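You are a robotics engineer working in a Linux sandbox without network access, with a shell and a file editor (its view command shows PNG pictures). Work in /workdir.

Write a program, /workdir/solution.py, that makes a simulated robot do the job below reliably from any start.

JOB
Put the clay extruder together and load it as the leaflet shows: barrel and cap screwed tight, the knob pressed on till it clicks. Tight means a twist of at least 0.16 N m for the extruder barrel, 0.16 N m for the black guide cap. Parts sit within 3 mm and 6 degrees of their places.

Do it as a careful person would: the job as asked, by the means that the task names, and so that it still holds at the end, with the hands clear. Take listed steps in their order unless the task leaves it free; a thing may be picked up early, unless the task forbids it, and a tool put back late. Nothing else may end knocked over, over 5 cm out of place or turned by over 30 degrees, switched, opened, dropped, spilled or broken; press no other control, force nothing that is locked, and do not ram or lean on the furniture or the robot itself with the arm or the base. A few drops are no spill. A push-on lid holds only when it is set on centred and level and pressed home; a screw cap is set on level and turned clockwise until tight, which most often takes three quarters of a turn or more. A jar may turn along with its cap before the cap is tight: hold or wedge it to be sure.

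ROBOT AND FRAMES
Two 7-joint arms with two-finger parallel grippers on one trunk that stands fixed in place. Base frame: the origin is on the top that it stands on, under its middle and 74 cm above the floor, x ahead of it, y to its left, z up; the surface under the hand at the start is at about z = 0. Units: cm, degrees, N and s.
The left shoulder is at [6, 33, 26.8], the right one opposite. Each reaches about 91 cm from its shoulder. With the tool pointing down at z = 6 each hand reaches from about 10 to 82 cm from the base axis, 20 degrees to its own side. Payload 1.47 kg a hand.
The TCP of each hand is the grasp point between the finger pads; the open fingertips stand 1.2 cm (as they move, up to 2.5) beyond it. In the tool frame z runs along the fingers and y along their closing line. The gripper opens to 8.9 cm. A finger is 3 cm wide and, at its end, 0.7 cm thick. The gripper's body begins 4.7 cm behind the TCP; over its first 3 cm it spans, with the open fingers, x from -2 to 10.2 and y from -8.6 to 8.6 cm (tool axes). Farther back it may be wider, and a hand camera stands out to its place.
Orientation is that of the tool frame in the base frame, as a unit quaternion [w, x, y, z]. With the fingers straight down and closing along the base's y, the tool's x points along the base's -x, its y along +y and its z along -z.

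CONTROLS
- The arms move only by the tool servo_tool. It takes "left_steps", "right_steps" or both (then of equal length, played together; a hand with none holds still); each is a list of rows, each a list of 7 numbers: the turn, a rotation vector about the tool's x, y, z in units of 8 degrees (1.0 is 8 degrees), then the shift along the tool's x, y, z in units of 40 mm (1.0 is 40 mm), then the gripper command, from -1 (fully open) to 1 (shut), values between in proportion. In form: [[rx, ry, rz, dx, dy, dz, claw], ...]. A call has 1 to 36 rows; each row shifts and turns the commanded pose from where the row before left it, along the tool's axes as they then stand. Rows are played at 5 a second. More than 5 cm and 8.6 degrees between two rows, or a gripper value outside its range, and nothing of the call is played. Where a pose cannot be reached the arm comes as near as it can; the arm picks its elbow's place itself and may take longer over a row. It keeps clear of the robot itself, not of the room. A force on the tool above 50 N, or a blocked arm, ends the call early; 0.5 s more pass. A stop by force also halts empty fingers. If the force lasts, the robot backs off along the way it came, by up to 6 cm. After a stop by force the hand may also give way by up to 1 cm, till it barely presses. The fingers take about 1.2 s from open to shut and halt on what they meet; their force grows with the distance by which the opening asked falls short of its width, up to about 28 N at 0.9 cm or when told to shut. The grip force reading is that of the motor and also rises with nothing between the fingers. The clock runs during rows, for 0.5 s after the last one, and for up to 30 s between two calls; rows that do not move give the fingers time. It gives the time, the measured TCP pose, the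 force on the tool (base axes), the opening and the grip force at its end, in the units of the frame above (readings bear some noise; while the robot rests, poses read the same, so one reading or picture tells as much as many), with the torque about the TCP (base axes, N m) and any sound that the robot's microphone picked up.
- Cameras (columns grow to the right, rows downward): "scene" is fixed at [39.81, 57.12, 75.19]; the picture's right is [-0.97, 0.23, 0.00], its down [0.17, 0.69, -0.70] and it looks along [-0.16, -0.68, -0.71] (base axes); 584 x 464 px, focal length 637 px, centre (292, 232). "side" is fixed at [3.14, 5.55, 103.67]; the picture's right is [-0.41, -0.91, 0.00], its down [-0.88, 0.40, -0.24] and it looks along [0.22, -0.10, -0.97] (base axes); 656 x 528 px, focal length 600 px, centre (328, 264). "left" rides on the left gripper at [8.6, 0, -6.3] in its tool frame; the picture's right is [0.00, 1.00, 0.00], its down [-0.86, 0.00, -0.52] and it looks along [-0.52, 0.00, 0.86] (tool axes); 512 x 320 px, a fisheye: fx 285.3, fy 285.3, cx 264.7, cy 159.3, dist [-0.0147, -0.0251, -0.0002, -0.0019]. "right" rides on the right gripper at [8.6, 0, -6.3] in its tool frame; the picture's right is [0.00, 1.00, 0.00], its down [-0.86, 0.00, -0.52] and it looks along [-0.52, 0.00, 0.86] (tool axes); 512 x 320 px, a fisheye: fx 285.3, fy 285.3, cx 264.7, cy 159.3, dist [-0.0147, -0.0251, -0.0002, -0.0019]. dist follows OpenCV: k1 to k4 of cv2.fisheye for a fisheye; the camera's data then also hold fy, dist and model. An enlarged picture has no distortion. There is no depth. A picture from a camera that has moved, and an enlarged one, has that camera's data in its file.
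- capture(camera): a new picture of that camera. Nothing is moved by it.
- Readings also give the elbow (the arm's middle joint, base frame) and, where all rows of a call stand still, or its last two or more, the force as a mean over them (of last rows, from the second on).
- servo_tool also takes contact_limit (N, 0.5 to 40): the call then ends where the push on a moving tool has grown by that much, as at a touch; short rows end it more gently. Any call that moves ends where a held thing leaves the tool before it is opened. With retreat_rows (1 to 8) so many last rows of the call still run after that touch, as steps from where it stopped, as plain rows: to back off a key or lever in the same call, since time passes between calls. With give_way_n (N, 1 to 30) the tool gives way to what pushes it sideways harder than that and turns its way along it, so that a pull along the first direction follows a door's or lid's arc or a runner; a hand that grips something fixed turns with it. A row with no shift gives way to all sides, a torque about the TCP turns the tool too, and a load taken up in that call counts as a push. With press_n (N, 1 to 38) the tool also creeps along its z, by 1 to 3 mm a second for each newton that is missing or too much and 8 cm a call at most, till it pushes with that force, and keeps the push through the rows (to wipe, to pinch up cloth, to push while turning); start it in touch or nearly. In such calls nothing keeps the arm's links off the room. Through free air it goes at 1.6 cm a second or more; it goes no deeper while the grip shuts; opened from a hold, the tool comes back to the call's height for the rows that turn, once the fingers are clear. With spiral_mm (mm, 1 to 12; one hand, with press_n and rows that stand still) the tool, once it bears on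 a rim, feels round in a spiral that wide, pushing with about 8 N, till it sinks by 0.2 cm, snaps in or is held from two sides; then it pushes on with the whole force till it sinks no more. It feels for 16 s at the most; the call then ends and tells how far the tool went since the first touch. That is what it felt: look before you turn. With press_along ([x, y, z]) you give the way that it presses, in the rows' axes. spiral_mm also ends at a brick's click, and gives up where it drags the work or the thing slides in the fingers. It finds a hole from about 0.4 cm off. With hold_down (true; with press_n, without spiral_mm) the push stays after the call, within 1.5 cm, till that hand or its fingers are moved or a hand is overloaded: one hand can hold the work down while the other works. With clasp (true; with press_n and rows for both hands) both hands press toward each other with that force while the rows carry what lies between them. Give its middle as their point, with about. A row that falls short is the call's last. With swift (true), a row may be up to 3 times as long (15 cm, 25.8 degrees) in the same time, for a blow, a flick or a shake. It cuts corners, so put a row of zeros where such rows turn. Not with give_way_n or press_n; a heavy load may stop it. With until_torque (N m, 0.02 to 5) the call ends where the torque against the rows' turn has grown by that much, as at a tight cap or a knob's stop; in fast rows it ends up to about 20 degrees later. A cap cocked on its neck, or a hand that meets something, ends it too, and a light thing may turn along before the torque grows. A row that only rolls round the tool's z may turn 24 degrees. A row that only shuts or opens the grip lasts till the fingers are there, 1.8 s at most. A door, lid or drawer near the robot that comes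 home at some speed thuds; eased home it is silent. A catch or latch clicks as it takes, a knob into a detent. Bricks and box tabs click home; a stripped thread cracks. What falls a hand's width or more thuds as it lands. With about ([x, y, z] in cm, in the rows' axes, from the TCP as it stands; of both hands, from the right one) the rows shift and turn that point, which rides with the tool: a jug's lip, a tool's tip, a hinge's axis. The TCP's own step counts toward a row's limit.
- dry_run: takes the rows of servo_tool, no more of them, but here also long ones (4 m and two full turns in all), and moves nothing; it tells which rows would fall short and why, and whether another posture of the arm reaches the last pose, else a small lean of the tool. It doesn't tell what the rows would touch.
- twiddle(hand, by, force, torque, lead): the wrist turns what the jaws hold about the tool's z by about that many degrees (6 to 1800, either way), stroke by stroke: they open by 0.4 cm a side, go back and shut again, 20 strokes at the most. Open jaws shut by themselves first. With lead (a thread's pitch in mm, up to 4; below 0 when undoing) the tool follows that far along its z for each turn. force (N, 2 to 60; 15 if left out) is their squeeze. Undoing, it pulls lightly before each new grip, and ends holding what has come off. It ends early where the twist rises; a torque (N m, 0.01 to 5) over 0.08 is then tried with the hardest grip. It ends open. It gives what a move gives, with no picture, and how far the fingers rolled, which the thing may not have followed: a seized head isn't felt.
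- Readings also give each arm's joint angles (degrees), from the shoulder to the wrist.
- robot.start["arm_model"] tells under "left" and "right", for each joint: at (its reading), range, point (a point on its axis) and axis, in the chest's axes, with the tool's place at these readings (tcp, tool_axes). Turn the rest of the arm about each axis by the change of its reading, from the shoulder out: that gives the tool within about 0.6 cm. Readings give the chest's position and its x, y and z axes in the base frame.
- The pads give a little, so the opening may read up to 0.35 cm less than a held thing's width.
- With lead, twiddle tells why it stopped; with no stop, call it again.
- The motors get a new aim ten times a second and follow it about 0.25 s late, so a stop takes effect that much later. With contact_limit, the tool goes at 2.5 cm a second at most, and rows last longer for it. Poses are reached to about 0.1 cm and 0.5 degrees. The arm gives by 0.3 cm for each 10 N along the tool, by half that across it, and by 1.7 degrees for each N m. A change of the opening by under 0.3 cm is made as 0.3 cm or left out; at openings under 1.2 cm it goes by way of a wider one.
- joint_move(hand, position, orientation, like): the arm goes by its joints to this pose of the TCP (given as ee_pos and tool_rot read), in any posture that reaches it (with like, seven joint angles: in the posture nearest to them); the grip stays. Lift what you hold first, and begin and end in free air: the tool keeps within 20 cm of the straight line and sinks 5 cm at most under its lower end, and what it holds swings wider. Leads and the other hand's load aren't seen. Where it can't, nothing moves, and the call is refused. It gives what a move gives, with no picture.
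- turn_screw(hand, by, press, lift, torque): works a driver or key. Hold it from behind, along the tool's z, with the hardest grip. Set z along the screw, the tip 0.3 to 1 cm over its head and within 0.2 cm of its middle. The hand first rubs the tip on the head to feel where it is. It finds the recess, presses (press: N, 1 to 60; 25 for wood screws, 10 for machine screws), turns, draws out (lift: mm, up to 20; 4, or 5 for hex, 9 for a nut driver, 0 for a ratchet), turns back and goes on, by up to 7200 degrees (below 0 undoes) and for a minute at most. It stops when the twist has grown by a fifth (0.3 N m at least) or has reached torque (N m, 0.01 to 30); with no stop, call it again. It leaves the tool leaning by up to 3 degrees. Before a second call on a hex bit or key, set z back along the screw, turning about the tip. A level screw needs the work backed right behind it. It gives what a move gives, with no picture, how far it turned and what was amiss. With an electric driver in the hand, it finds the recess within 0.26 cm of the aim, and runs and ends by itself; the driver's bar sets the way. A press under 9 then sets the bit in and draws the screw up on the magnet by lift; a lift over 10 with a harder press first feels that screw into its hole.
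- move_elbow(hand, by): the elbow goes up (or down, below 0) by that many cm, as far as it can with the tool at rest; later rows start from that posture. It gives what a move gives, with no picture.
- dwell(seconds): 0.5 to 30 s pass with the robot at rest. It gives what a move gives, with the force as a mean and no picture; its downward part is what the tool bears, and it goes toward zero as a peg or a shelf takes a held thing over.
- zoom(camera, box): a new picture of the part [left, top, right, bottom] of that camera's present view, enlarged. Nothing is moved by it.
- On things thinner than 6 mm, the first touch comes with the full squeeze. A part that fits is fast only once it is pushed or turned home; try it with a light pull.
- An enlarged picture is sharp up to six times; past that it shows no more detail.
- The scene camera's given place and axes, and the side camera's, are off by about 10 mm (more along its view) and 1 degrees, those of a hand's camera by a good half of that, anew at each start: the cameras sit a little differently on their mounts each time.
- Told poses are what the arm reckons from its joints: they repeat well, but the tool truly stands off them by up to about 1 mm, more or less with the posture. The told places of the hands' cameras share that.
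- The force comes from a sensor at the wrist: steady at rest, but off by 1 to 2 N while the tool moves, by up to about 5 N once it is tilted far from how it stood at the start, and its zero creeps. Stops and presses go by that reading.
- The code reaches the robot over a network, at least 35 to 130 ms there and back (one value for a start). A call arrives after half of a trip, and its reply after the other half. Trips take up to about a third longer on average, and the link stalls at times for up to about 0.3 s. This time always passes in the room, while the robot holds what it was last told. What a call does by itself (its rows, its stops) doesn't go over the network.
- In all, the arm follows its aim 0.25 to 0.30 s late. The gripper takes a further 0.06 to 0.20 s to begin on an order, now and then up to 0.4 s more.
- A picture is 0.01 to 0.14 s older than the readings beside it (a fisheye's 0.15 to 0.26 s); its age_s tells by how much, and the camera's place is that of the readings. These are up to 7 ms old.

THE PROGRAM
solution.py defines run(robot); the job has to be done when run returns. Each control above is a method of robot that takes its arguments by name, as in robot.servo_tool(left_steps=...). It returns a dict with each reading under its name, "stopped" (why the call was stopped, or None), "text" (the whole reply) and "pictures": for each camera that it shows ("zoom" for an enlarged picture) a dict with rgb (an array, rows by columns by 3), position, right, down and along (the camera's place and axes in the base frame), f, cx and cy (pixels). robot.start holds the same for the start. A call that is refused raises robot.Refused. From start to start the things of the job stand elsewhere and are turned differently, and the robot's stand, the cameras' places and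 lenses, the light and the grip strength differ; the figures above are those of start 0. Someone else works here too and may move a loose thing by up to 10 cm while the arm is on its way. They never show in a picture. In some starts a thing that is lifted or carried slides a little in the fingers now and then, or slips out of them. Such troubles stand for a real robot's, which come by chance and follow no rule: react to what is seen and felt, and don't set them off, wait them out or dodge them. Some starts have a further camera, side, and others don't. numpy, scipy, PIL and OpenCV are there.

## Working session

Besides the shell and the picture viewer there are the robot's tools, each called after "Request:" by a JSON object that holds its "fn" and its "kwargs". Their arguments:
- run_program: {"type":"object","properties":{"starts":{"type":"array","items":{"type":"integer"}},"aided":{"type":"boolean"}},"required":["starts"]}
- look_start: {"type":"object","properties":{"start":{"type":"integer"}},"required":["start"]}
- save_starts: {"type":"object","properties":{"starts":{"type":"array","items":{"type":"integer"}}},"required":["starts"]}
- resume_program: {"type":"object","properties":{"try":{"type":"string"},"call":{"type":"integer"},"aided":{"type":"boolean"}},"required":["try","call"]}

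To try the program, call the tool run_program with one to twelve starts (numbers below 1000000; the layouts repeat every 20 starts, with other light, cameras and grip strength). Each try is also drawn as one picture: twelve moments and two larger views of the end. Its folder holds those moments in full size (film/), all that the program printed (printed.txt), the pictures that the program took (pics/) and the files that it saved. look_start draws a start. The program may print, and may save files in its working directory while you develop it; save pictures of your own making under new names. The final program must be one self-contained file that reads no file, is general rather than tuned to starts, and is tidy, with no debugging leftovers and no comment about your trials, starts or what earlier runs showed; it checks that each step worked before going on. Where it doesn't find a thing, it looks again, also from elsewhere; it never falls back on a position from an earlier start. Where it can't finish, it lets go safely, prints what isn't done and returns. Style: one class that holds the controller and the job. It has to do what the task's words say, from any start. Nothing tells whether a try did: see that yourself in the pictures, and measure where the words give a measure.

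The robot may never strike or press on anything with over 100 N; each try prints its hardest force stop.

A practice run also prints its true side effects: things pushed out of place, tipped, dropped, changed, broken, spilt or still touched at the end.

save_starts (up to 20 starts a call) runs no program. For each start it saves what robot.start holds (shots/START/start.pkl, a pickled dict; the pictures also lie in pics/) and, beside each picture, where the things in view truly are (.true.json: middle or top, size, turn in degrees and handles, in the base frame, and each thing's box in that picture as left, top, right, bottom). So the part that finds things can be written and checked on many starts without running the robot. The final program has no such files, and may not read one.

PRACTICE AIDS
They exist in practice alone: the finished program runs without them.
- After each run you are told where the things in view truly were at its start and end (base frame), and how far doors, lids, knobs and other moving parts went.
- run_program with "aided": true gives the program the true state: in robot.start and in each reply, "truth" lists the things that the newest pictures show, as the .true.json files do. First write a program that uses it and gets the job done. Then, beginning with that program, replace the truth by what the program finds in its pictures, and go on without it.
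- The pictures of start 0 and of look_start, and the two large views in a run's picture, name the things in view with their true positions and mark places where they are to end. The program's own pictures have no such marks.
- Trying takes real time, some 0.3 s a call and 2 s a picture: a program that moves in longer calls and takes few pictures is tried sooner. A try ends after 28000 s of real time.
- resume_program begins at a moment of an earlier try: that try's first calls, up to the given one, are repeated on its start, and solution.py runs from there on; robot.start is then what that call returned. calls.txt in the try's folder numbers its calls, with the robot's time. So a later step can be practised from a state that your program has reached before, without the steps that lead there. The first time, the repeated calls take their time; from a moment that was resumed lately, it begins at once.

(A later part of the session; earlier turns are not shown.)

```bash
cd /workdir && wc -l src/*.py solution.py dev/hook.py && ls src && cat build.sh && cat runs/011_start24/trace.txt 2>/dev/null | head -50; ls runs/011_start24; cat runs/011_start24/calls.txt
```

```text
   100 src/a_head.py
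    98 src/b_parts.py
   355 src/c_motion.py
   335 src/d_vision.py
   106 src/e_look.py
   181 src/f_handle.py
    74 src/g_job.py
  1310 solution.py
    61 dev/hook.py
  2620 total
a_head.py
b_parts.py
c_motion.py
d_vision.py
e_look.py
f_handle.py
g_job.py
#!/bin/sh
# build.sh [dev hook]: join the sources into solution.py
cd /workdir; cat src/*.py $1 > solution.py; python3 -c "import solution"
[1 1s]     servo_tool {"left joints allow a turn about the tool's z of": [100.0, -360.0]}
[2 3s]     servo_tool {"right joints allow a turn about the tool's z of": [330.0, -80.0]}
[7 8s]     capture {'taken': ''}
[10 12s]     capture {'taken': ''}
[10 12s] Traceback (most recent call last):
  File "solution.py", line 1308, in run
    try: e.assemble(); e.snapshot('end')
         ~~~~~~~~~~^^
  File "solution.py", line 1241, in assemble
    self.survey()
    ~~~~~~~~~~~^^
  File "solution.py", line 973, in survey
    raise Trouble("the leaflet or the stand is nowhere to be seen")
<run_path>.Trouble: the leaflet or the stand is nowhere to be seen

[10 12s] real 7s
calls.txt
film
film.png
log.pkl
pics
printed.txt
solution.py
trace.txt
1 1.2 s servo_tool
2 2.6 s servo_tool
3 4.1 s joint_move
4 5.8 s joint_move
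5 7.3 s joint_move
6 8.4 s dwell
7 8.4 s capture
8 11.1 s joint_move
9 12.1 s dwell
10 12.2 s capture
```

```bash
cd /workdir && cat src/a_head.py src/b_parts.py
```

```text
"""Put the clay extruder together and load it, in the order of its leaflet.

Units are cm, degrees, N and N m. A pose is a 4 x 4 matrix in the base frame; a
part's own frame has its origin under its middle and its z along its axis.
"""
import heapq
from itertools import product
from types import SimpleNamespace

import cv2
import numpy as np
from scipy.spatial import ConvexHull
from scipy.spatial.transform import Rotation

HANDS = ("left", "right")
OTHER = {"left": "right", "right": "left"}
UP = np.array([0.0, 0.0, 1.0])
WIDE_OPEN = 8.88
TRAVEL_FLOOR = 8.0  # hands and loads travel above every loose thing
HOVER = 11.0  # how far above a grip the hand takes its first look
LEEWAY = 1.8  # how much wider than a thing the fingers open


class Trouble(Exception):
    """A step did not go as it should."""


def pose(shift=(0, 0, 0), turn=(0, 0, 0)):
    """The pose with this origin and this rotation vector."""
    matrix = np.eye(4)
    matrix[:3, :3] = Rotation.from_rotvec(np.radians(turn)).as_matrix()
    matrix[:3, 3] = shift
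    return matrix


def turn_of(matrix):
    """The rotation vector of a pose."""
    return Rotation.from_matrix(matrix[..., :3, :3]).as_rotvec(degrees=True)


def apply(matrix, points):
    """Points carried by a pose, or by each of a stack of poses."""
    return points @ np.swapaxes(matrix[..., :3, :3], -1, -2) + matrix[..., None, :3, 3]


def moved(matrix, shift):
    """A pose shifted along the base's axes."""
    return pose(shift) @ matrix


def downward(point, yaw, tilt=0.0):
    """A tool pose with the fingers down, leant by tilt about their closing line."""
    return pose(point, (0, 0, yaw)) @ pose(turn=(0, 180 + tilt, 0))


def heading(vector):
    return np.degrees(np.arctan2(vector[1], vector[0]))


def lathe(*profile, centre=(0.0, 0.0)):
    """Corners of the convex body of revolution through these (radius, height)."""
    angle = np.linspace(0, 2 * np.pi, 64, endpoint=False)
    return np.vstack([np.c_[centre[0] + r * np.cos(angle), centre[1] + r * np.sin(angle),
                            np.full(len(angle), z)] for r, z in profile])


def slab(xs, ys, zs, corner=0.06):
    """Corners of a box whose upright edges are rounded."""
    ring = lathe((corner, 0.0))[::2, :2]
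    ring += np.where(ring >= 0, [xs[1] - corner, ys[1] - corner], [xs[0] + corner, ys[0] + corner])
    return np.vstack([np.c_[ring, np.full(len(ring), z)] for z in zs])


def prism(at, half=(0.0, 0.0), rounding=0.0, heights=(0.0, 1.0), offset=0.0):
    """An upright obstacle: a rectangle round a pose's origin, grown by rounding."""
    axis = at[:2, 0] / np.linalg.norm(at[:2, 0])
    return [*(at[:2, 3] + offset * axis), *axis, *half, rounding, *heights]


def fingertip(opening):
    """How far the fingertips stand beyond the TCP; they swing on 5.5 cm links."""
    return np.sqrt(5.5 ** 2 - (opening / 2 - 0.9) ** 2) - 3.0


# The right arm as spheres (link, x, y, z from its foot with all joints at zero, radius).
# The left arm is its mirror image.
ARM_SPHERES = np.array([
    (0, 0, 0, 3, 5.2), (0, 0, 0, 8, 5.2), (0, 0, 0, 13, 5.2), (0, 0, 0, 18, 5.2),
    (1, 0, 0, 23, 5.2), (1, 0, -1, 26.8, 5.5), (1, 0, 6.5, 26.8, 5.5),
    (2, 0, 7, 33, 5.5), (2, 0, 6, 40, 5.5), (2, 0, 0, 41, 5.5),
    (3, 0, 0, 48, 5.3), (3, 2, 0, 53, 5.3), (3, 5.25, 0, 56, 5.5),
    (4, 5.25, -6.5, 56, 5.2), (4, 1.5, -6, 61, 5), (4, -2.5, -5, 66, 5), (4, -2.5, 0, 66, 5),
    (4, -2.5, 0, 71, 4.8), (5, -2.5, 0, 76, 4.8), (5, -2.5, -3.5, 81, 4.4),
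    (5, -2.5, -6, 86, 4.2), (5, -2.5, -6, 90.3, 4.4),
    (6, -2.5, 2, 90.3, 4.8), (6, -6.3, 0, 91.5, 4.6), (6, -10.1, 0, 93, 4.6)])
MAST_SPHERES = np.array([(-0.24 * (z - 12), 0, z, 2.8) for z in range(13, 110, 3)])
ROBOT_PRISMS = [prism(pose(), rounding=5.1, heights=(0, 10)),
                prism(pose(), (8.6, 2.3), 0.5, (9.5, 12.7), offset=-2.4)]
# The hand camera in the tool frame: its x is the picture's right, its z the line of sight.
CAMERA = np.array([[0, -0.8557, -0.5175, 8.6], [1, 0, 0, 0], [0, -0.5175, 0.8557, -6.3], [0, 0, 0, 1]])
# The fixed trunk and the arms' feet, as far as they hide the table from a camera.
TRUNK_SPHERES = np.array([(0, 0, z, 5.0) for z in (0, 3, 6, 8)] + [(x, 0, 11, 3.0) for x in (-6, -2, 2, 4.5)])


def shape(colour, pieces, grip=(0, 0, 0), rests=((0, 0),), marks=(), round_=True, coloured=None):
    """What is known of a thing.

    pieces are its convex solids, of which the first `coloured` have its colour; marks are flat
    outlines on it. grip is its width where it is taken, how high above its foot the fingertips
    end when it stands, and where along its axis it is taken otherwise. rests are the ways in
    which it can lie (tilt, height of its origin), the usual one first.
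    """
    corners = np.vstack(pieces)
    spheres = []
    for piece in pieces:
        low, high = piece.min(axis=0), piece.max(axis=0)
        radius = (high - low).min() / 2
        steps = [np.linspace(a + radius, b - radius, int((b - a) / (2 * radius) + 0.95)) for a, b in zip(low, high)]
        centres = np.stack(np.meshgrid(*steps), axis=-1).reshape(-1, 3)
        if round_:
            spans = np.maximum(np.hypot(centres[:, :1], centres[:, 1:2]), 1e-6)
            centres[:, :2] *= np.minimum(1, (high[0] - radius) / spans)
        spheres.append(np.c_[centres, np.full(len(centres), radius)])
    faces = [np.unique(ConvexHull(piece).equations.round(4), axis=0) for piece in pieces]
    return SimpleNamespace(colour=colour, pieces=pieces, marks=list(marks), rests=rests,
                           width=grip[0], pinch=grip[1], waist=grip[2],
                           round=round_, coloured=coloured or len(pieces), corners=corners, faces=faces,
                           height=corners[:, 2].max(), spheres=np.vstack(spheres))


UNSEEN, WOOD, PALE, BLACK, BROWN, RED, ORANGE, GREEN, YELLOW, BLUE = range(10)
DISC = [lathe((1.7, 0), (1.8, 0.1), (1.8, 1.3), (1.7, 1.4))]
PLUG = [lathe((1.48, 0), (1.6, 0.12), (1.6, 2.3), (1.48, 2.42))]
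SQUARE_HOLE = np.array([(x, y, 1.4) for x in (-0.6, 0.6) for y in (-0.6, 0.6)])
PARTS = {
    "dish": shape(PALE, [np.vstack([slab((-5.37, 5.37), (-2.37, 2.37), (0,), 0.45),
                                    slab((-5.5, 5.5), (-2.5, 2.5), (0.2, 1.8), 0.58)])], (5.0, 0.6, 1.0), round_=False),
    "die": shape(RED, DISC, (3.6, 0.7, 0.7), ((0, 0), (90, 1.8)), [SQUARE_HOLE]),
    "barrel": shape(PALE, [lathe((2.6, 0), (2.7, 0.1), (2.7, 2.04), (2.2, 2.5)),
                           lathe((2.2, 2.5), (2.2, 7.2), (2.12, 8.0))],
                    (4.4, 4.6, 5.2), ((95, 2.85), (0, 0), (180, 8.0)), [lathe((1.7, 8.0))]),
    "brown plug": shape(BROWN, PLUG, (3.2, 1.1, 1.2), ((0, 0), (90, 1.6))),
    "white plug": shape(PALE, PLUG, (3.2, 1.1, 1.2), ((0, 0), (90, 1.6))),
    "plunger": shape(BLACK, [lathe((1.57, 0), (1.65, 0.08), (1.65, 1.07)), lathe((0.6, 1.07), (0.6, 5.9)),
                             lathe((0.4, 5.9), (0.4, 6.7), (0.3, 6.8))],
                     (1.2, 2.4, 4.2), ((0, 0), (102, 1.84)), coloured=1),
    "cap": shape(BLACK, [lathe((2.75, 0), (2.8, 0.05), (2.8, 1.55), (2.75, 1.6))], (5.6, 0.35, 0.8),
                 ((0, 0), (90, 2.8))),
    "knob": shape(ORANGE, [lathe((1.8, 0), (1.9, 0.1), (1.9, 1.48), (1.62, 1.97), (0.81, 2.14), (0.1, 2.2))],
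                  (3.8, 0.25, 0.8), ((0, 0), (90, 1.9))),
    "green die": shape(GREEN, DISC),
    "yellow die": shape(YELLOW, DISC),
    # The stand's origin is under its collar, and its x points to the post.
    "stand": shape(BLUE, [slab((-8.5, 6.2), (-5, 5), (0, 0.8)), slab((-1.12, 1.12), (-7.2, 7.2), (0, 0.62)),
                            slab((3.65, 5.8), (-1.53, 1.53), (0.8, 5.85)), slab((2.5, 5.8), (-1.53, 1.53), (4.85, 5.85)),
                            lathe((3.2, 4.85), (3.2, 5.85)), lathe((2.14, 5.85), (2.14, 6.85), (2.09, 6.9)),
                            lathe((0.4, 0.62), (0.4, 0.9), centre=(0, 6.2)),
                            lathe((0.4, 0.62), (0.4, 0.9), centre=(0, -6.2))], round_=False, coloured=5),
}
LOOSE = [name for name in PARTS if name != "stand"]
ENCLOSED = ("die", "brown plug", "white plug")
# The leaflet's origin is the middle of its lower edge; its x points to its back.
LEAFLET = np.array([(x, y, z) for y in (-21, 21) for x, z in ((0, 0), (14.1, 26.5), (19.3, 26.5), (19.3, 0))])
# Colours as (red less green, blue less green, brightness), in logarithms and against the table's wood.
COLOURS = np.float32([
           (WOOD, 0, 0, 0), (WOOD, 0, 0, -0.4), (WOOD, -0.04, 0.06, 0), (PALE, -0.18, 0.26, 0.35),
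           (PALE, -0.16, 0.22, 0.0), (BLACK, -0.2, 0.3, -0.6), (BLACK, -0.12, 0.2, -0.9),
           (BROWN, 0.27, 0.03, -0.33), (BROWN, 0.24, 0.04, -0.7), (RED, 0.5, 0.2, -0.3),
           (RED, 0.27, 0.2, -0.05), (RED, 0.55, 0.2, -0.7), (ORANGE, 0.37, -0.27, -0.1),
           (ORANGE, 0.25, -0.14, 0.05), (GREEN, -0.52, -0.05, -0.2), (YELLOW, 0, -0.36, 0.05),
           (BLUE, -0.46, 0.6, -0.15), (BLUE, -0.46, 0.6, -0.6)])
TINTS = np.float32([(1, 0, 1 / 3), (-1, -1, 1 / 3), (0, 1, 1 / 3)])
# Where each hand looks from above, as (hand, x, y, yaw).
STATIONS = {hand: [(hand, x, side * y, side * yaw) for x, y, yaw in
                   ((30, 24, 0), (36, -4, 0), (20, 2, 0), (46, 12, 0), (34, 34, 60), (34, 0, 180), (20, 20, -60))]
            for hand, side in (("left", 1), ("right", -1))}


class Extruder:
    """Controller and job."""

    def __init__(self, robot):
        self.robot = robot
        self.state = robot.start
        self.random = np.random.default_rng(0)
        self.arms = {hand: self.read_arm(hand) for hand in HANDS}
        self.claws = {hand: -1.0 for hand in HANDS}
        self.loads = {hand: None for hand in HANDS}
        self.mounts = {hand: np.eye(4) for hand in HANDS}
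        self.stands = {}
        self.rays = {}
        self.lenses = {hand: self.view(hand, robot.start["pictures"][hand]) for hand in HANDS}
        self.busy = None
        self.stand = self.leaflet = None
        self.things = {}
        self.fitted = {}
        self.scores = {}
        self.start_discs = [(x, y, r + 2) for hand in HANDS for x, y, _, r in self.body(hand)]
```

```bash
cd /workdir && cat src/c_motion.py
```

```text
    # ---- kinematics ----

    def read_arm(self, hand):
        """One arm's joints, tool and spheres as they stand at the start."""
        start = self.robot.start
        model = start["arm_model"][hand]
        chest = pose(start["chest position"])
        chest[:3, :3] = np.array(start["chest axes"]).T
        axes = np.array(model["axis"]) @ chest[:3, :3].T
        axes /= np.linalg.norm(axes, axis=1, keepdims=True)
        tool = pose(model["tcp"], Rotation.from_matrix(np.array(model["tool_axes"]).T).as_rotvec(degrees=True))
        arm = SimpleNamespace(at=np.array(model["at"]), limits=np.array(model["range"]), axes=axes,
                              points=apply(chest, np.array(model["point"])), tool=chest @ tool)
        arm.foot = arm.points[0] * [1, 1, 0]
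        upright = self.links(arm, np.zeros((1, 7)))[0, ARM_SPHERES[:, 0].astype(int)]
        centres = ARM_SPHERES[:, 1:4] * [1, -np.sign(arm.foot[1]), 1] + arm.foot
        arm.centres = apply(np.linalg.inv(upright), centres[:, None])
        return arm

    @staticmethod
    def links(arm, joints):
        """For each row of joint angles, how each link has moved since the start."""
        frames = np.tile(np.eye(4), (len(joints), 8, 1, 1))
        turns = np.radians(joints - arm.at)[..., None] * arm.axes
        turns = Rotation.from_rotvec(turns.reshape(-1, 3)).as_matrix().reshape(-1, 7, 3, 3)
        frames[:, 1:, :3, :3] = turns
        frames[:, 1:, :3, 3] = arm.points - np.einsum("njab,jb->nja", turns, arm.points)
        for joint in range(1, 8):
            frames[:, joint] = frames[:, joint - 1] @ frames[:, joint]
        return frames

    def tools(self, hand, joints):
        arm = self.arms[hand]
        return self.links(arm, np.atleast_2d(joints))[:, 7] @ arm.tool

    def solve(self, hand, joints, goals, freedom=1.0, rounds=12):
        """Joint angles near those given that put the tool at the goals, and whether they do."""
        arm = self.arms[hand]
        joints = np.array(joints, float)
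        for _ in range(rounds):
            frames = self.links(arm, joints)
            tool = frames[:, 7] @ arm.tool
            axes = np.einsum("njab,jb->nja", frames[:, :7, :3, :3], arm.axes)
            points = apply(frames[:, :7], arm.points[:, None])[:, :, 0]
            twist = turn_of(goals[..., :3, :3] @ np.swapaxes(tool[:, :3, :3], 1, 2))
            error = np.c_[goals[..., :3, 3] - tool[:, :3, 3], 30 * np.radians(twist)]
            slope = np.concatenate([np.cross(axes, tool[:, None, :3, 3] - points), 30 * axes], axis=2)
            slope *= np.reshape(freedom, (-1, 1))
            pull = np.linalg.solve(np.swapaxes(slope, 1, 2) @ slope + np.eye(6), error[..., None])
            step = np.degrees(slope @ pull)[..., 0] * freedom
            joints += step * 30 / np.maximum(np.abs(step).max(axis=1, keepdims=True), 30)
        return joints, np.linalg.norm(error, axis=1) < 0.1

    def postures(self, hand, goals):
        """Several postures for each goal, with the elbow in different places."""
        arm = self.arms[hand]
        seeds = np.array([[-swivel, 0, swivel, 100, 0, wrist, 0]
                          for swivel, wrist in ((0, 80), (30, 80), (-30, 80), (60, 80), (-60, 80), (0, -20))])
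        owner = np.repeat(np.arange(len(goals)), len(seeds))
        joints = np.tile(seeds, (len(goals), 1)).astype(float)
        wrists = goals[owner, :3, 3] - 24 * goals[owner, :3, 2] - arm.foot
        joints[:, 0] += heading(wrists.T) * arm.axes[0, 2]
        tool = self.tools(hand, joints)
        across = np.einsum("na,nab->bn", goals[owner, :3, 0], tool[:, :3, :2])
        joints[:, 6] = heading(across) * np.sign(arm.axes[6] @ arm.tool[:3, 2])
        joints, _ = self.solve(hand, joints, goals[owner], np.array([1, 1, 0.15, 1, 1, 1, 1]), rounds=14)
        joints, reached = self.solve(hand, joints, goals[owner], rounds=4)
        joints = (joints + 180) % 360 - 180
        good = reached & (self.joint_room(hand, joints) > 0)
        return joints[good], owner[good]

    def joint_room(self, hand, joints):
        """Degrees left to the nearest joint limit, less a reserve."""
        limits = self.arms[hand].limits
        return np.minimum(joints - limits[:, 0], limits[:, 1] - joints).min(axis=-1) - 6

    # ---- clearance ----

    @staticmethod
    def hand_spheres(opening, load=None):
        """The gripper, its camera and its load as spheres (x, y, z, radius) in the tool frame."""
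        tip, pad = fingertip(opening), opening / 2
        finger = [(x, pad + 0.4, tip - back, 0.5) for x in (-1.1, 0, 1.1) for back in (0.5, 1.6, 2.8)]
        finger += [(0, pad + 0.6, tip - 2, 1.0), (0, pad + 1, tip - 4.4, 1.5), (0, pad + 2.7, tip - 5.9, 1.3),
                   (0, pad + 3.7, tip - 6.3 - opening / 6, 1.5), (0.5, 2.7, -7, 2.9), (0, 1.8, -11.5, 3.8)]
        middle = [(0.5, 0, -7, 2.9), (0, 0, -16, 4.6), (-4.2, 0, -9.9, 2.5), (6, 0, -10.7, 1.3), (9.2, 0, -8.2, 2.1)]
        spheres = np.vstack([finger, np.array(finger) * [1, -1, 1, 1], middle])
        if load is not None:
            filling = PARTS[load.name].spheres
            spheres = np.vstack([spheres, np.c_[apply(load.pose, filling[:, :3]), filling[:, 3]]])
        return spheres

    def arm_spheres(self, hand, joints):
        """Centres of one arm's spheres for each row of joint angles, and its tool poses."""
        arm = self.arms[hand]
        frames = self.links(arm, np.atleast_2d(joints))
        centres = apply(frames[:, ARM_SPHERES[:, 0].astype(int)], arm.centres)[:, :, 0]
        return centres, frames[:, 7] @ arm.tool

    def body(self, hand, folded=False):
        """One arm with its hand, as spheres where it now stands or where it would be folded up."""
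        centres, tools = self.arm_spheres(hand, self.folds(hand)[0] if folded else self.joints(hand))
        spheres = self.hand_spheres(self.opening(hand))
        return np.vstack([np.c_[centres[0], ARM_SPHERES[:, 4]],
                          np.c_[apply(tools[0] if folded else self.tool(hand), spheres[:, :3]), spheres[:, 3]]])

    def prisms(self, skip=()):
        """Everything low that stands on the table, except what is named."""
        found = ROBOT_PRISMS + [prism(pose(arm.foot), rounding=6.4, heights=(0, 1.5)) for arm in self.arms.values()]
        if self.stand is not None and "stand" not in skip:
            found += [prism(self.stand, (7.35, 5), 0, (0, 1.1), offset=-1.15),
                      prism(self.stand, (1.2, 7.2), 0, (0, 0.9)), prism(self.stand, (2.3, 1.6), 0, (0, 5.9), 3.5),
                      prism(self.stand, rounding=3.2, heights=(4.8, 6.9))]
            found += [piece for name, at in self.fitted.items() for piece in self.footprint(name, at)]
        for name, at in self.things.items():
            if name not in skip:
                found += self.footprint(name, at)
        return np.array(found)

    @staticmethod
    def footprint(name, at):
        """A part at a pose, as one prism for each of its convex pieces."""
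        found = []
        for piece in PARTS[name].pieces:
            corners = apply(at, piece)
            middle, size, yaw = cv2.minAreaRect(corners[:, :2].astype(np.float32))
            rounding = min(size) / 2 if name != "dish" and abs(at[2, 2]) > 0.9 else 0.0
            found.append(prism(pose((*middle, 0), (0, 0, yaw)), np.array(size) / 2 - rounding, rounding,
                               (corners[:, 2].min(), corners[:, 2].max())))
        return found

    def room(self):
        """Half planes round the area that the robot and the things show to be free of walls."""
        discs = [(*arm.foot[:2], 14) for arm in self.arms.values()] + self.start_discs
        discs += [(*at[:2, 3], 16) for at in self.things.values()]
        ring = np.vstack([lathe((r, 0), centre=(x, y))[::4, :2] for x, y, r in discs])
        behind = np.array([-1.0, 0.0]) if self.stand is None else -self.stand[:2, 0]
        return ConvexHull(np.vstack([ring, ring + 40 * behind])).equations

    def gaps(self, hand, centres, radii, skip=(), floor=0.0):
        """For each set of spheres, its least distance from all but the hand's own arm."""
        x, y, z = np.moveaxis(centres.astype(np.float32), -1, 0)
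        gap = z - floor
        for px, py, cos, sin, half_x, half_y, rounding, low, high in self.prisms(skip).astype(np.float32):
            along = np.abs((x - px) * cos + (y - py) * sin) - half_x
            across = np.abs((y - py) * cos - (x - px) * sin) - half_y
            side = np.hypot(np.maximum(along, 0), np.maximum(across, 0)) - rounding
            gap = np.minimum(gap, np.hypot(np.maximum(side, 0), np.maximum(np.maximum(low - z, z - high), 0)))
        walls = self.room()
        gap = np.minimum(gap, 2 - (centres[..., :2] @ walls[:, :2].T + walls[:, 2]).max(axis=-1))
        if self.leaflet is not None:
            faces = ConvexHull(apply(self.leaflet, LEAFLET)).equations
            gap = np.minimum(gap, (centres @ faces[:, :3].T + faces[:, 3]).max(axis=-1) - 0.7)
        others = np.vstack([self.body(OTHER[hand], folded=OTHER[hand] == self.busy), MAST_SPHERES])
        squares = (centres ** 2).sum(-1)[..., None] - 2 * centres @ others[:, :3].T + (others[:, :3] ** 2).sum(-1)
        gap = np.minimum(gap, (np.sqrt(np.maximum(squares, 0)) - others[:, 3]).min(axis=-1) - 0.5)
        return (gap - radii).min(axis=-1)

    def arm_gaps(self, hand, joints, spheres):
        """Clearance of the arm's links from the room, and of its far end from its own shoulder."""
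        centres, tools = self.arm_spheres(hand, joints)
        link, radii = ARM_SPHERES[:, 0], ARM_SPHERES[:, 4]
        outer = self.gaps(hand, centres[:, link >= 2], radii[link >= 2] + 1, floor=TRAVEL_FLOOR - 2)
        far = np.concatenate([centres[:, link >= 5], apply(tools, spheres[:, :3])], axis=1)
        far_radii = np.r_[radii[link >= 5], spheres[:, 3]]
        spans = np.linalg.norm(far[:, :, None] - centres[:, None, link <= 2], axis=-1)
        return np.minimum(outer, (spans - far_radii[:, None] - radii[link <= 2]).min(axis=(1, 2)) - 0.5), tools

    def travel_gaps(self, hand, joints):
        """Clearance of the whole arm with its load, as it must be kept on the way."""
        spheres = self.hand_spheres(self.opening(hand), self.loads[hand])
        gap, tools = self.arm_gaps(hand, joints, spheres)
        floor = TRAVEL_FLOOR if self.leaflet is not None else 27.0
        return np.minimum(gap, self.gaps(hand, apply(tools, spheres[:, :3]), spheres[:, 3], floor=floor - 1.5))

    # ---- planning ----

    def rank(self, hand, paths, costs, spheres, skip=(), least=0.2, tries=40):
        """Of several tool paths, those that this arm can follow: (cost, index, first posture), best first."""
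        paths = np.asarray(paths)
        between = paths[:, :-1].copy()
        between[..., 3] = (between[..., 3] + paths[:, 1:, :, 3]) / 2
        centres = apply(np.concatenate([paths, between], axis=1), spheres[:, :3])
        gap = self.gaps(hand, centres, spheres[:, 3], skip, floor=-50).min(axis=1)
        clear = (gap > least) & ((centres[..., 2] - spheres[:, 3]).min(axis=(1, 2)) > -0.05)
        costs = np.asarray(costs) + 2 * np.maximum(2 - gap, 0) ** 2
        kept = np.array([index for index in np.argsort(costs) if clear[index]][:tries], int)
        if not len(kept):
            return []
        joints, owner = self.postures(hand, paths[kept, -1])
        owner = kept[owner]
        gap, room = np.full(len(owner), np.inf), np.full(len(owner), np.inf)
        for stage in reversed(range(paths.shape[1] if len(owner) else 0)):
            joints, reached = self.solve(hand, joints, paths[owner, stage])
            gap = np.minimum(gap, self.arm_gaps(hand, joints, spheres)[0])
            room = np.minimum(room, np.where(reached, self.joint_room(hand, joints), -1))
            room = np.minimum(room, joints[:, 3] - 25)  # a stretched elbow steers badly
        cost = costs[owner] + 0.5 * np.maximum(3 - gap, 0) ** 2 + 0.01 * np.maximum(25 - room, 0) ** 2
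        cost += 0.004 * np.abs(joints - self.joints(hand)).sum(axis=1) + 0.01 * np.abs(joints[:, [2, 4]]).sum(axis=1)
        best = {}
        for row in np.argsort(cost):
            if gap[row] > 0 and room[row] > 0:
                best.setdefault(owner[row], (cost[row], owner[row], joints[row]))
        return list(best.values())

    def route(self, hand, goal):
        """Postures to pass through, each joined to the next by a clear straight line of the joints."""
        nodes = np.array([self.joints(hand), goal])
        ends = self.travel_gaps(hand, nodes)

        def clear(a, b):
            share = np.linspace(0, 1, int(np.abs(nodes[a] - nodes[b]).max() / 2) + 3)[:, None]
            line = nodes[a] + share * (nodes[b] - nodes[a])
            from_ends = np.abs(line[:, None] - nodes[:2]).max(axis=2)
            need = np.minimum((ends - 0.2 + from_ends / 15).min(axis=1), 1.5)
            return (self.travel_gaps(hand, line) > need).all()

        if clear(0, 1):
            return [goal]
        tools = self.tools(hand, nodes)
        shifts = [(0, 0, 6), (0, 0, 14), (0, 0, 24), (8, 0, 12), (-8, 0, 12), (0, 10, 12), (0, -10, 12)]
        near, reached = self.solve(hand, np.repeat(nodes, len(shifts), axis=0),
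                                   np.array([moved(tool, shift) for tool in tools for shift in shifts]))
        middle = nodes.mean(axis=0)
        blends = middle + (nodes[1] - middle) * self.random.uniform(-1.1, 1.1, (120, 7))
        blends += self.random.normal(0, 1, (120, 7)) * [20, 20, 10, 25, 10, 20, 30]
        extra = np.vstack([near[reached], blends])
        extra = extra[(self.joint_room(hand, extra) > 0) & (self.travel_gaps(hand, extra) > 0.3)]
        nodes = np.vstack([nodes, extra[:60]])
        lengths = np.linalg.norm((nodes[:, None] - nodes) * [1, 1, 1, 1, 0.7, 0.7, 0.3], axis=2)
        queue, done = [(0.0, 0.0, [0])], set()
        for _ in range(600):
            if not queue:
                break
            _, length, chain = heapq.heappop(queue)
            last = chain[-1]
            if last in done or (len(chain) > 1 and not clear(chain[-2], last)):
                continue
            if last == 1:
                return list(nodes[chain[1:]])
            done.add(last)
            for node in set(range(len(nodes))) - done:
                further = length + lengths[last, node] + 15
                heapq.heappush(queue, (further + 1.5 * lengths[node, 1], further, chain + [node]))
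        return None

    # ---- moving ----

    def call(self, control, **arguments):
        """Run a control and keep its readings."""
        try:
            reply = getattr(self.robot, control)(**arguments)
        except self.robot.Refused as refusal:
            raise Trouble(f"{control} was refused ({refusal})") from refusal
        if "left_ee_pos" in reply:
            self.state = reply
        return reply

    def tool(self, hand):
        w, x, y, z = self.state[hand + "_tool_rot"]
        return pose(self.state[hand + "_ee_pos"], Rotation.from_quat([x, y, z, w]).as_rotvec(degrees=True))

    def joints(self, hand):
        return np.array(self.state[hand + "_joint angles"])

    def opening(self, hand):
        return self.state[hand + "_opening"]

    def rest(self, seconds=0.5):
        self.call("dwell", seconds=seconds)

    def rows(self, hand, goal, stride=3.0, start=None):
        """Rows that take the tool to the goal in a straight line, stride cm at a time."""
        start = self.tool(hand) if start is None else start
        twist, shift = turn_of(np.linalg.inv(start) @ goal), goal[:3, 3] - start[:3, 3]
        count = int(max(np.linalg.norm(shift) / stride, np.linalg.norm(twist) / 6)) + 1
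        axes = [(start @ pose(turn=twist * row / count))[:3, :3] for row in range(count)]
        return [[*(twist / count / 8).tolist(), *(shift @ turned / count / 4).tolist(), self.claws[hand]]
                for turned in axes]

    def still(self, hand, count):
        return [[0.0] * 6 + [self.claws[hand]]] * count

    def play(self, hand, rows, **options):
        """Play rows; tells why they were stopped, if they were."""
        for first in range(0, len(rows), 36):
            stopped = self.call("servo_tool", **{hand + "_steps": rows[first:first + 36]}, **options)["stopped"]
            if stopped:
                return stopped
        return None

    def move(self, hand, goal, stride=3.0, within=0.5, **options):
        """Take the tool straight to a pose through free air."""
        for _ in range(3):
            stopped = self.play(hand, self.rows(hand, goal, stride) + self.still(hand, 2), **options)
            if stopped:
                raise Trouble(f"the {hand} hand was stopped: {stopped}")
            miss = np.linalg.inv(self.tool(hand)) @ goal
            miss = np.linalg.norm(miss[:3, 3]) + 0.05 * np.linalg.norm(turn_of(miss))
            if miss < within:
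                return
        if miss > max(within, 0.15):
            raise Trouble(f"the {hand} hand falls short by {miss:.1f} cm")

    def set_opening(self, hand, opening):
        """Ask the fingers for an opening and wait till they rest."""
        self.claws[hand] = float(np.clip(1 - 2 * opening / WIDE_OPEN, -1, 1))
        self.play(hand, self.still(hand, 3))

    def travel(self, hand, goal):
        """Take the arm to a posture by a clear route, with the other arm out of the way."""
        if self.busy != hand:
            if self.busy is not None:
                self.park(self.busy)
            self.busy = hand
        return self.follow(hand, goal)

    def follow(self, hand, goal):
        """Take the arm to a posture; tells whether there was a clear route."""
        route = self.route(hand, goal)
        for posture in route or ():
            start = self.joints(hand)
            for step in self.legs(hand, start, posture):
                tool = self.tools(hand, step)[0]
                x, y, z, w = Rotation.from_matrix(tool[:3, :3]).as_quat().tolist()
                stopped = self.call("joint_move", hand=hand, position=tool[:3, 3].tolist(),
                                    orientation=[w, x, y, z], like=step.tolist())["stopped"]
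                if stopped:
                    raise Trouble(f"the {hand} arm was stopped: {stopped}")
        return route is not None

    def legs(self, hand, start, goal):
        """Cut a line of the joints into legs along which the tool goes nearly straight."""
        share = np.linspace(0, 1, 9)[:, None]
        points = self.tools(hand, start + share * (goal - start))[:, :3, 3]
        if np.linalg.norm(points - points[0] - share * (points[-1] - points[0]), axis=1).max() < 4.5:
            return [goal]
        middle = (start + goal) / 2
        return self.legs(hand, start, middle) + self.legs(hand, middle, goal)

    def folds(self, hand):
        """Postures in which an arm waits, high over its own foot."""
        arm = self.arms[hand]
        inward = -np.sign(arm.foot[1]) * arm.axes[0, 2]
        return np.array([[inward * swing, lean, 0, bend, 0, 60, np.clip(self.joints(hand)[6], -150, 150)]
                         for swing in (0, 12, 25) for lean, bend in ((-30, 75), (-20, 60))])

    def park(self, hand):
        folds = self.folds(hand)
        gaps = np.minimum(self.travel_gaps(hand, folds), 2.5)
        if not any(self.follow(hand, folds[index]) for index in np.argsort(-gaps, kind="stable")):
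            raise Trouble(f"the {hand} arm cannot fold up")
        if self.busy == hand:
            self.busy = None
```

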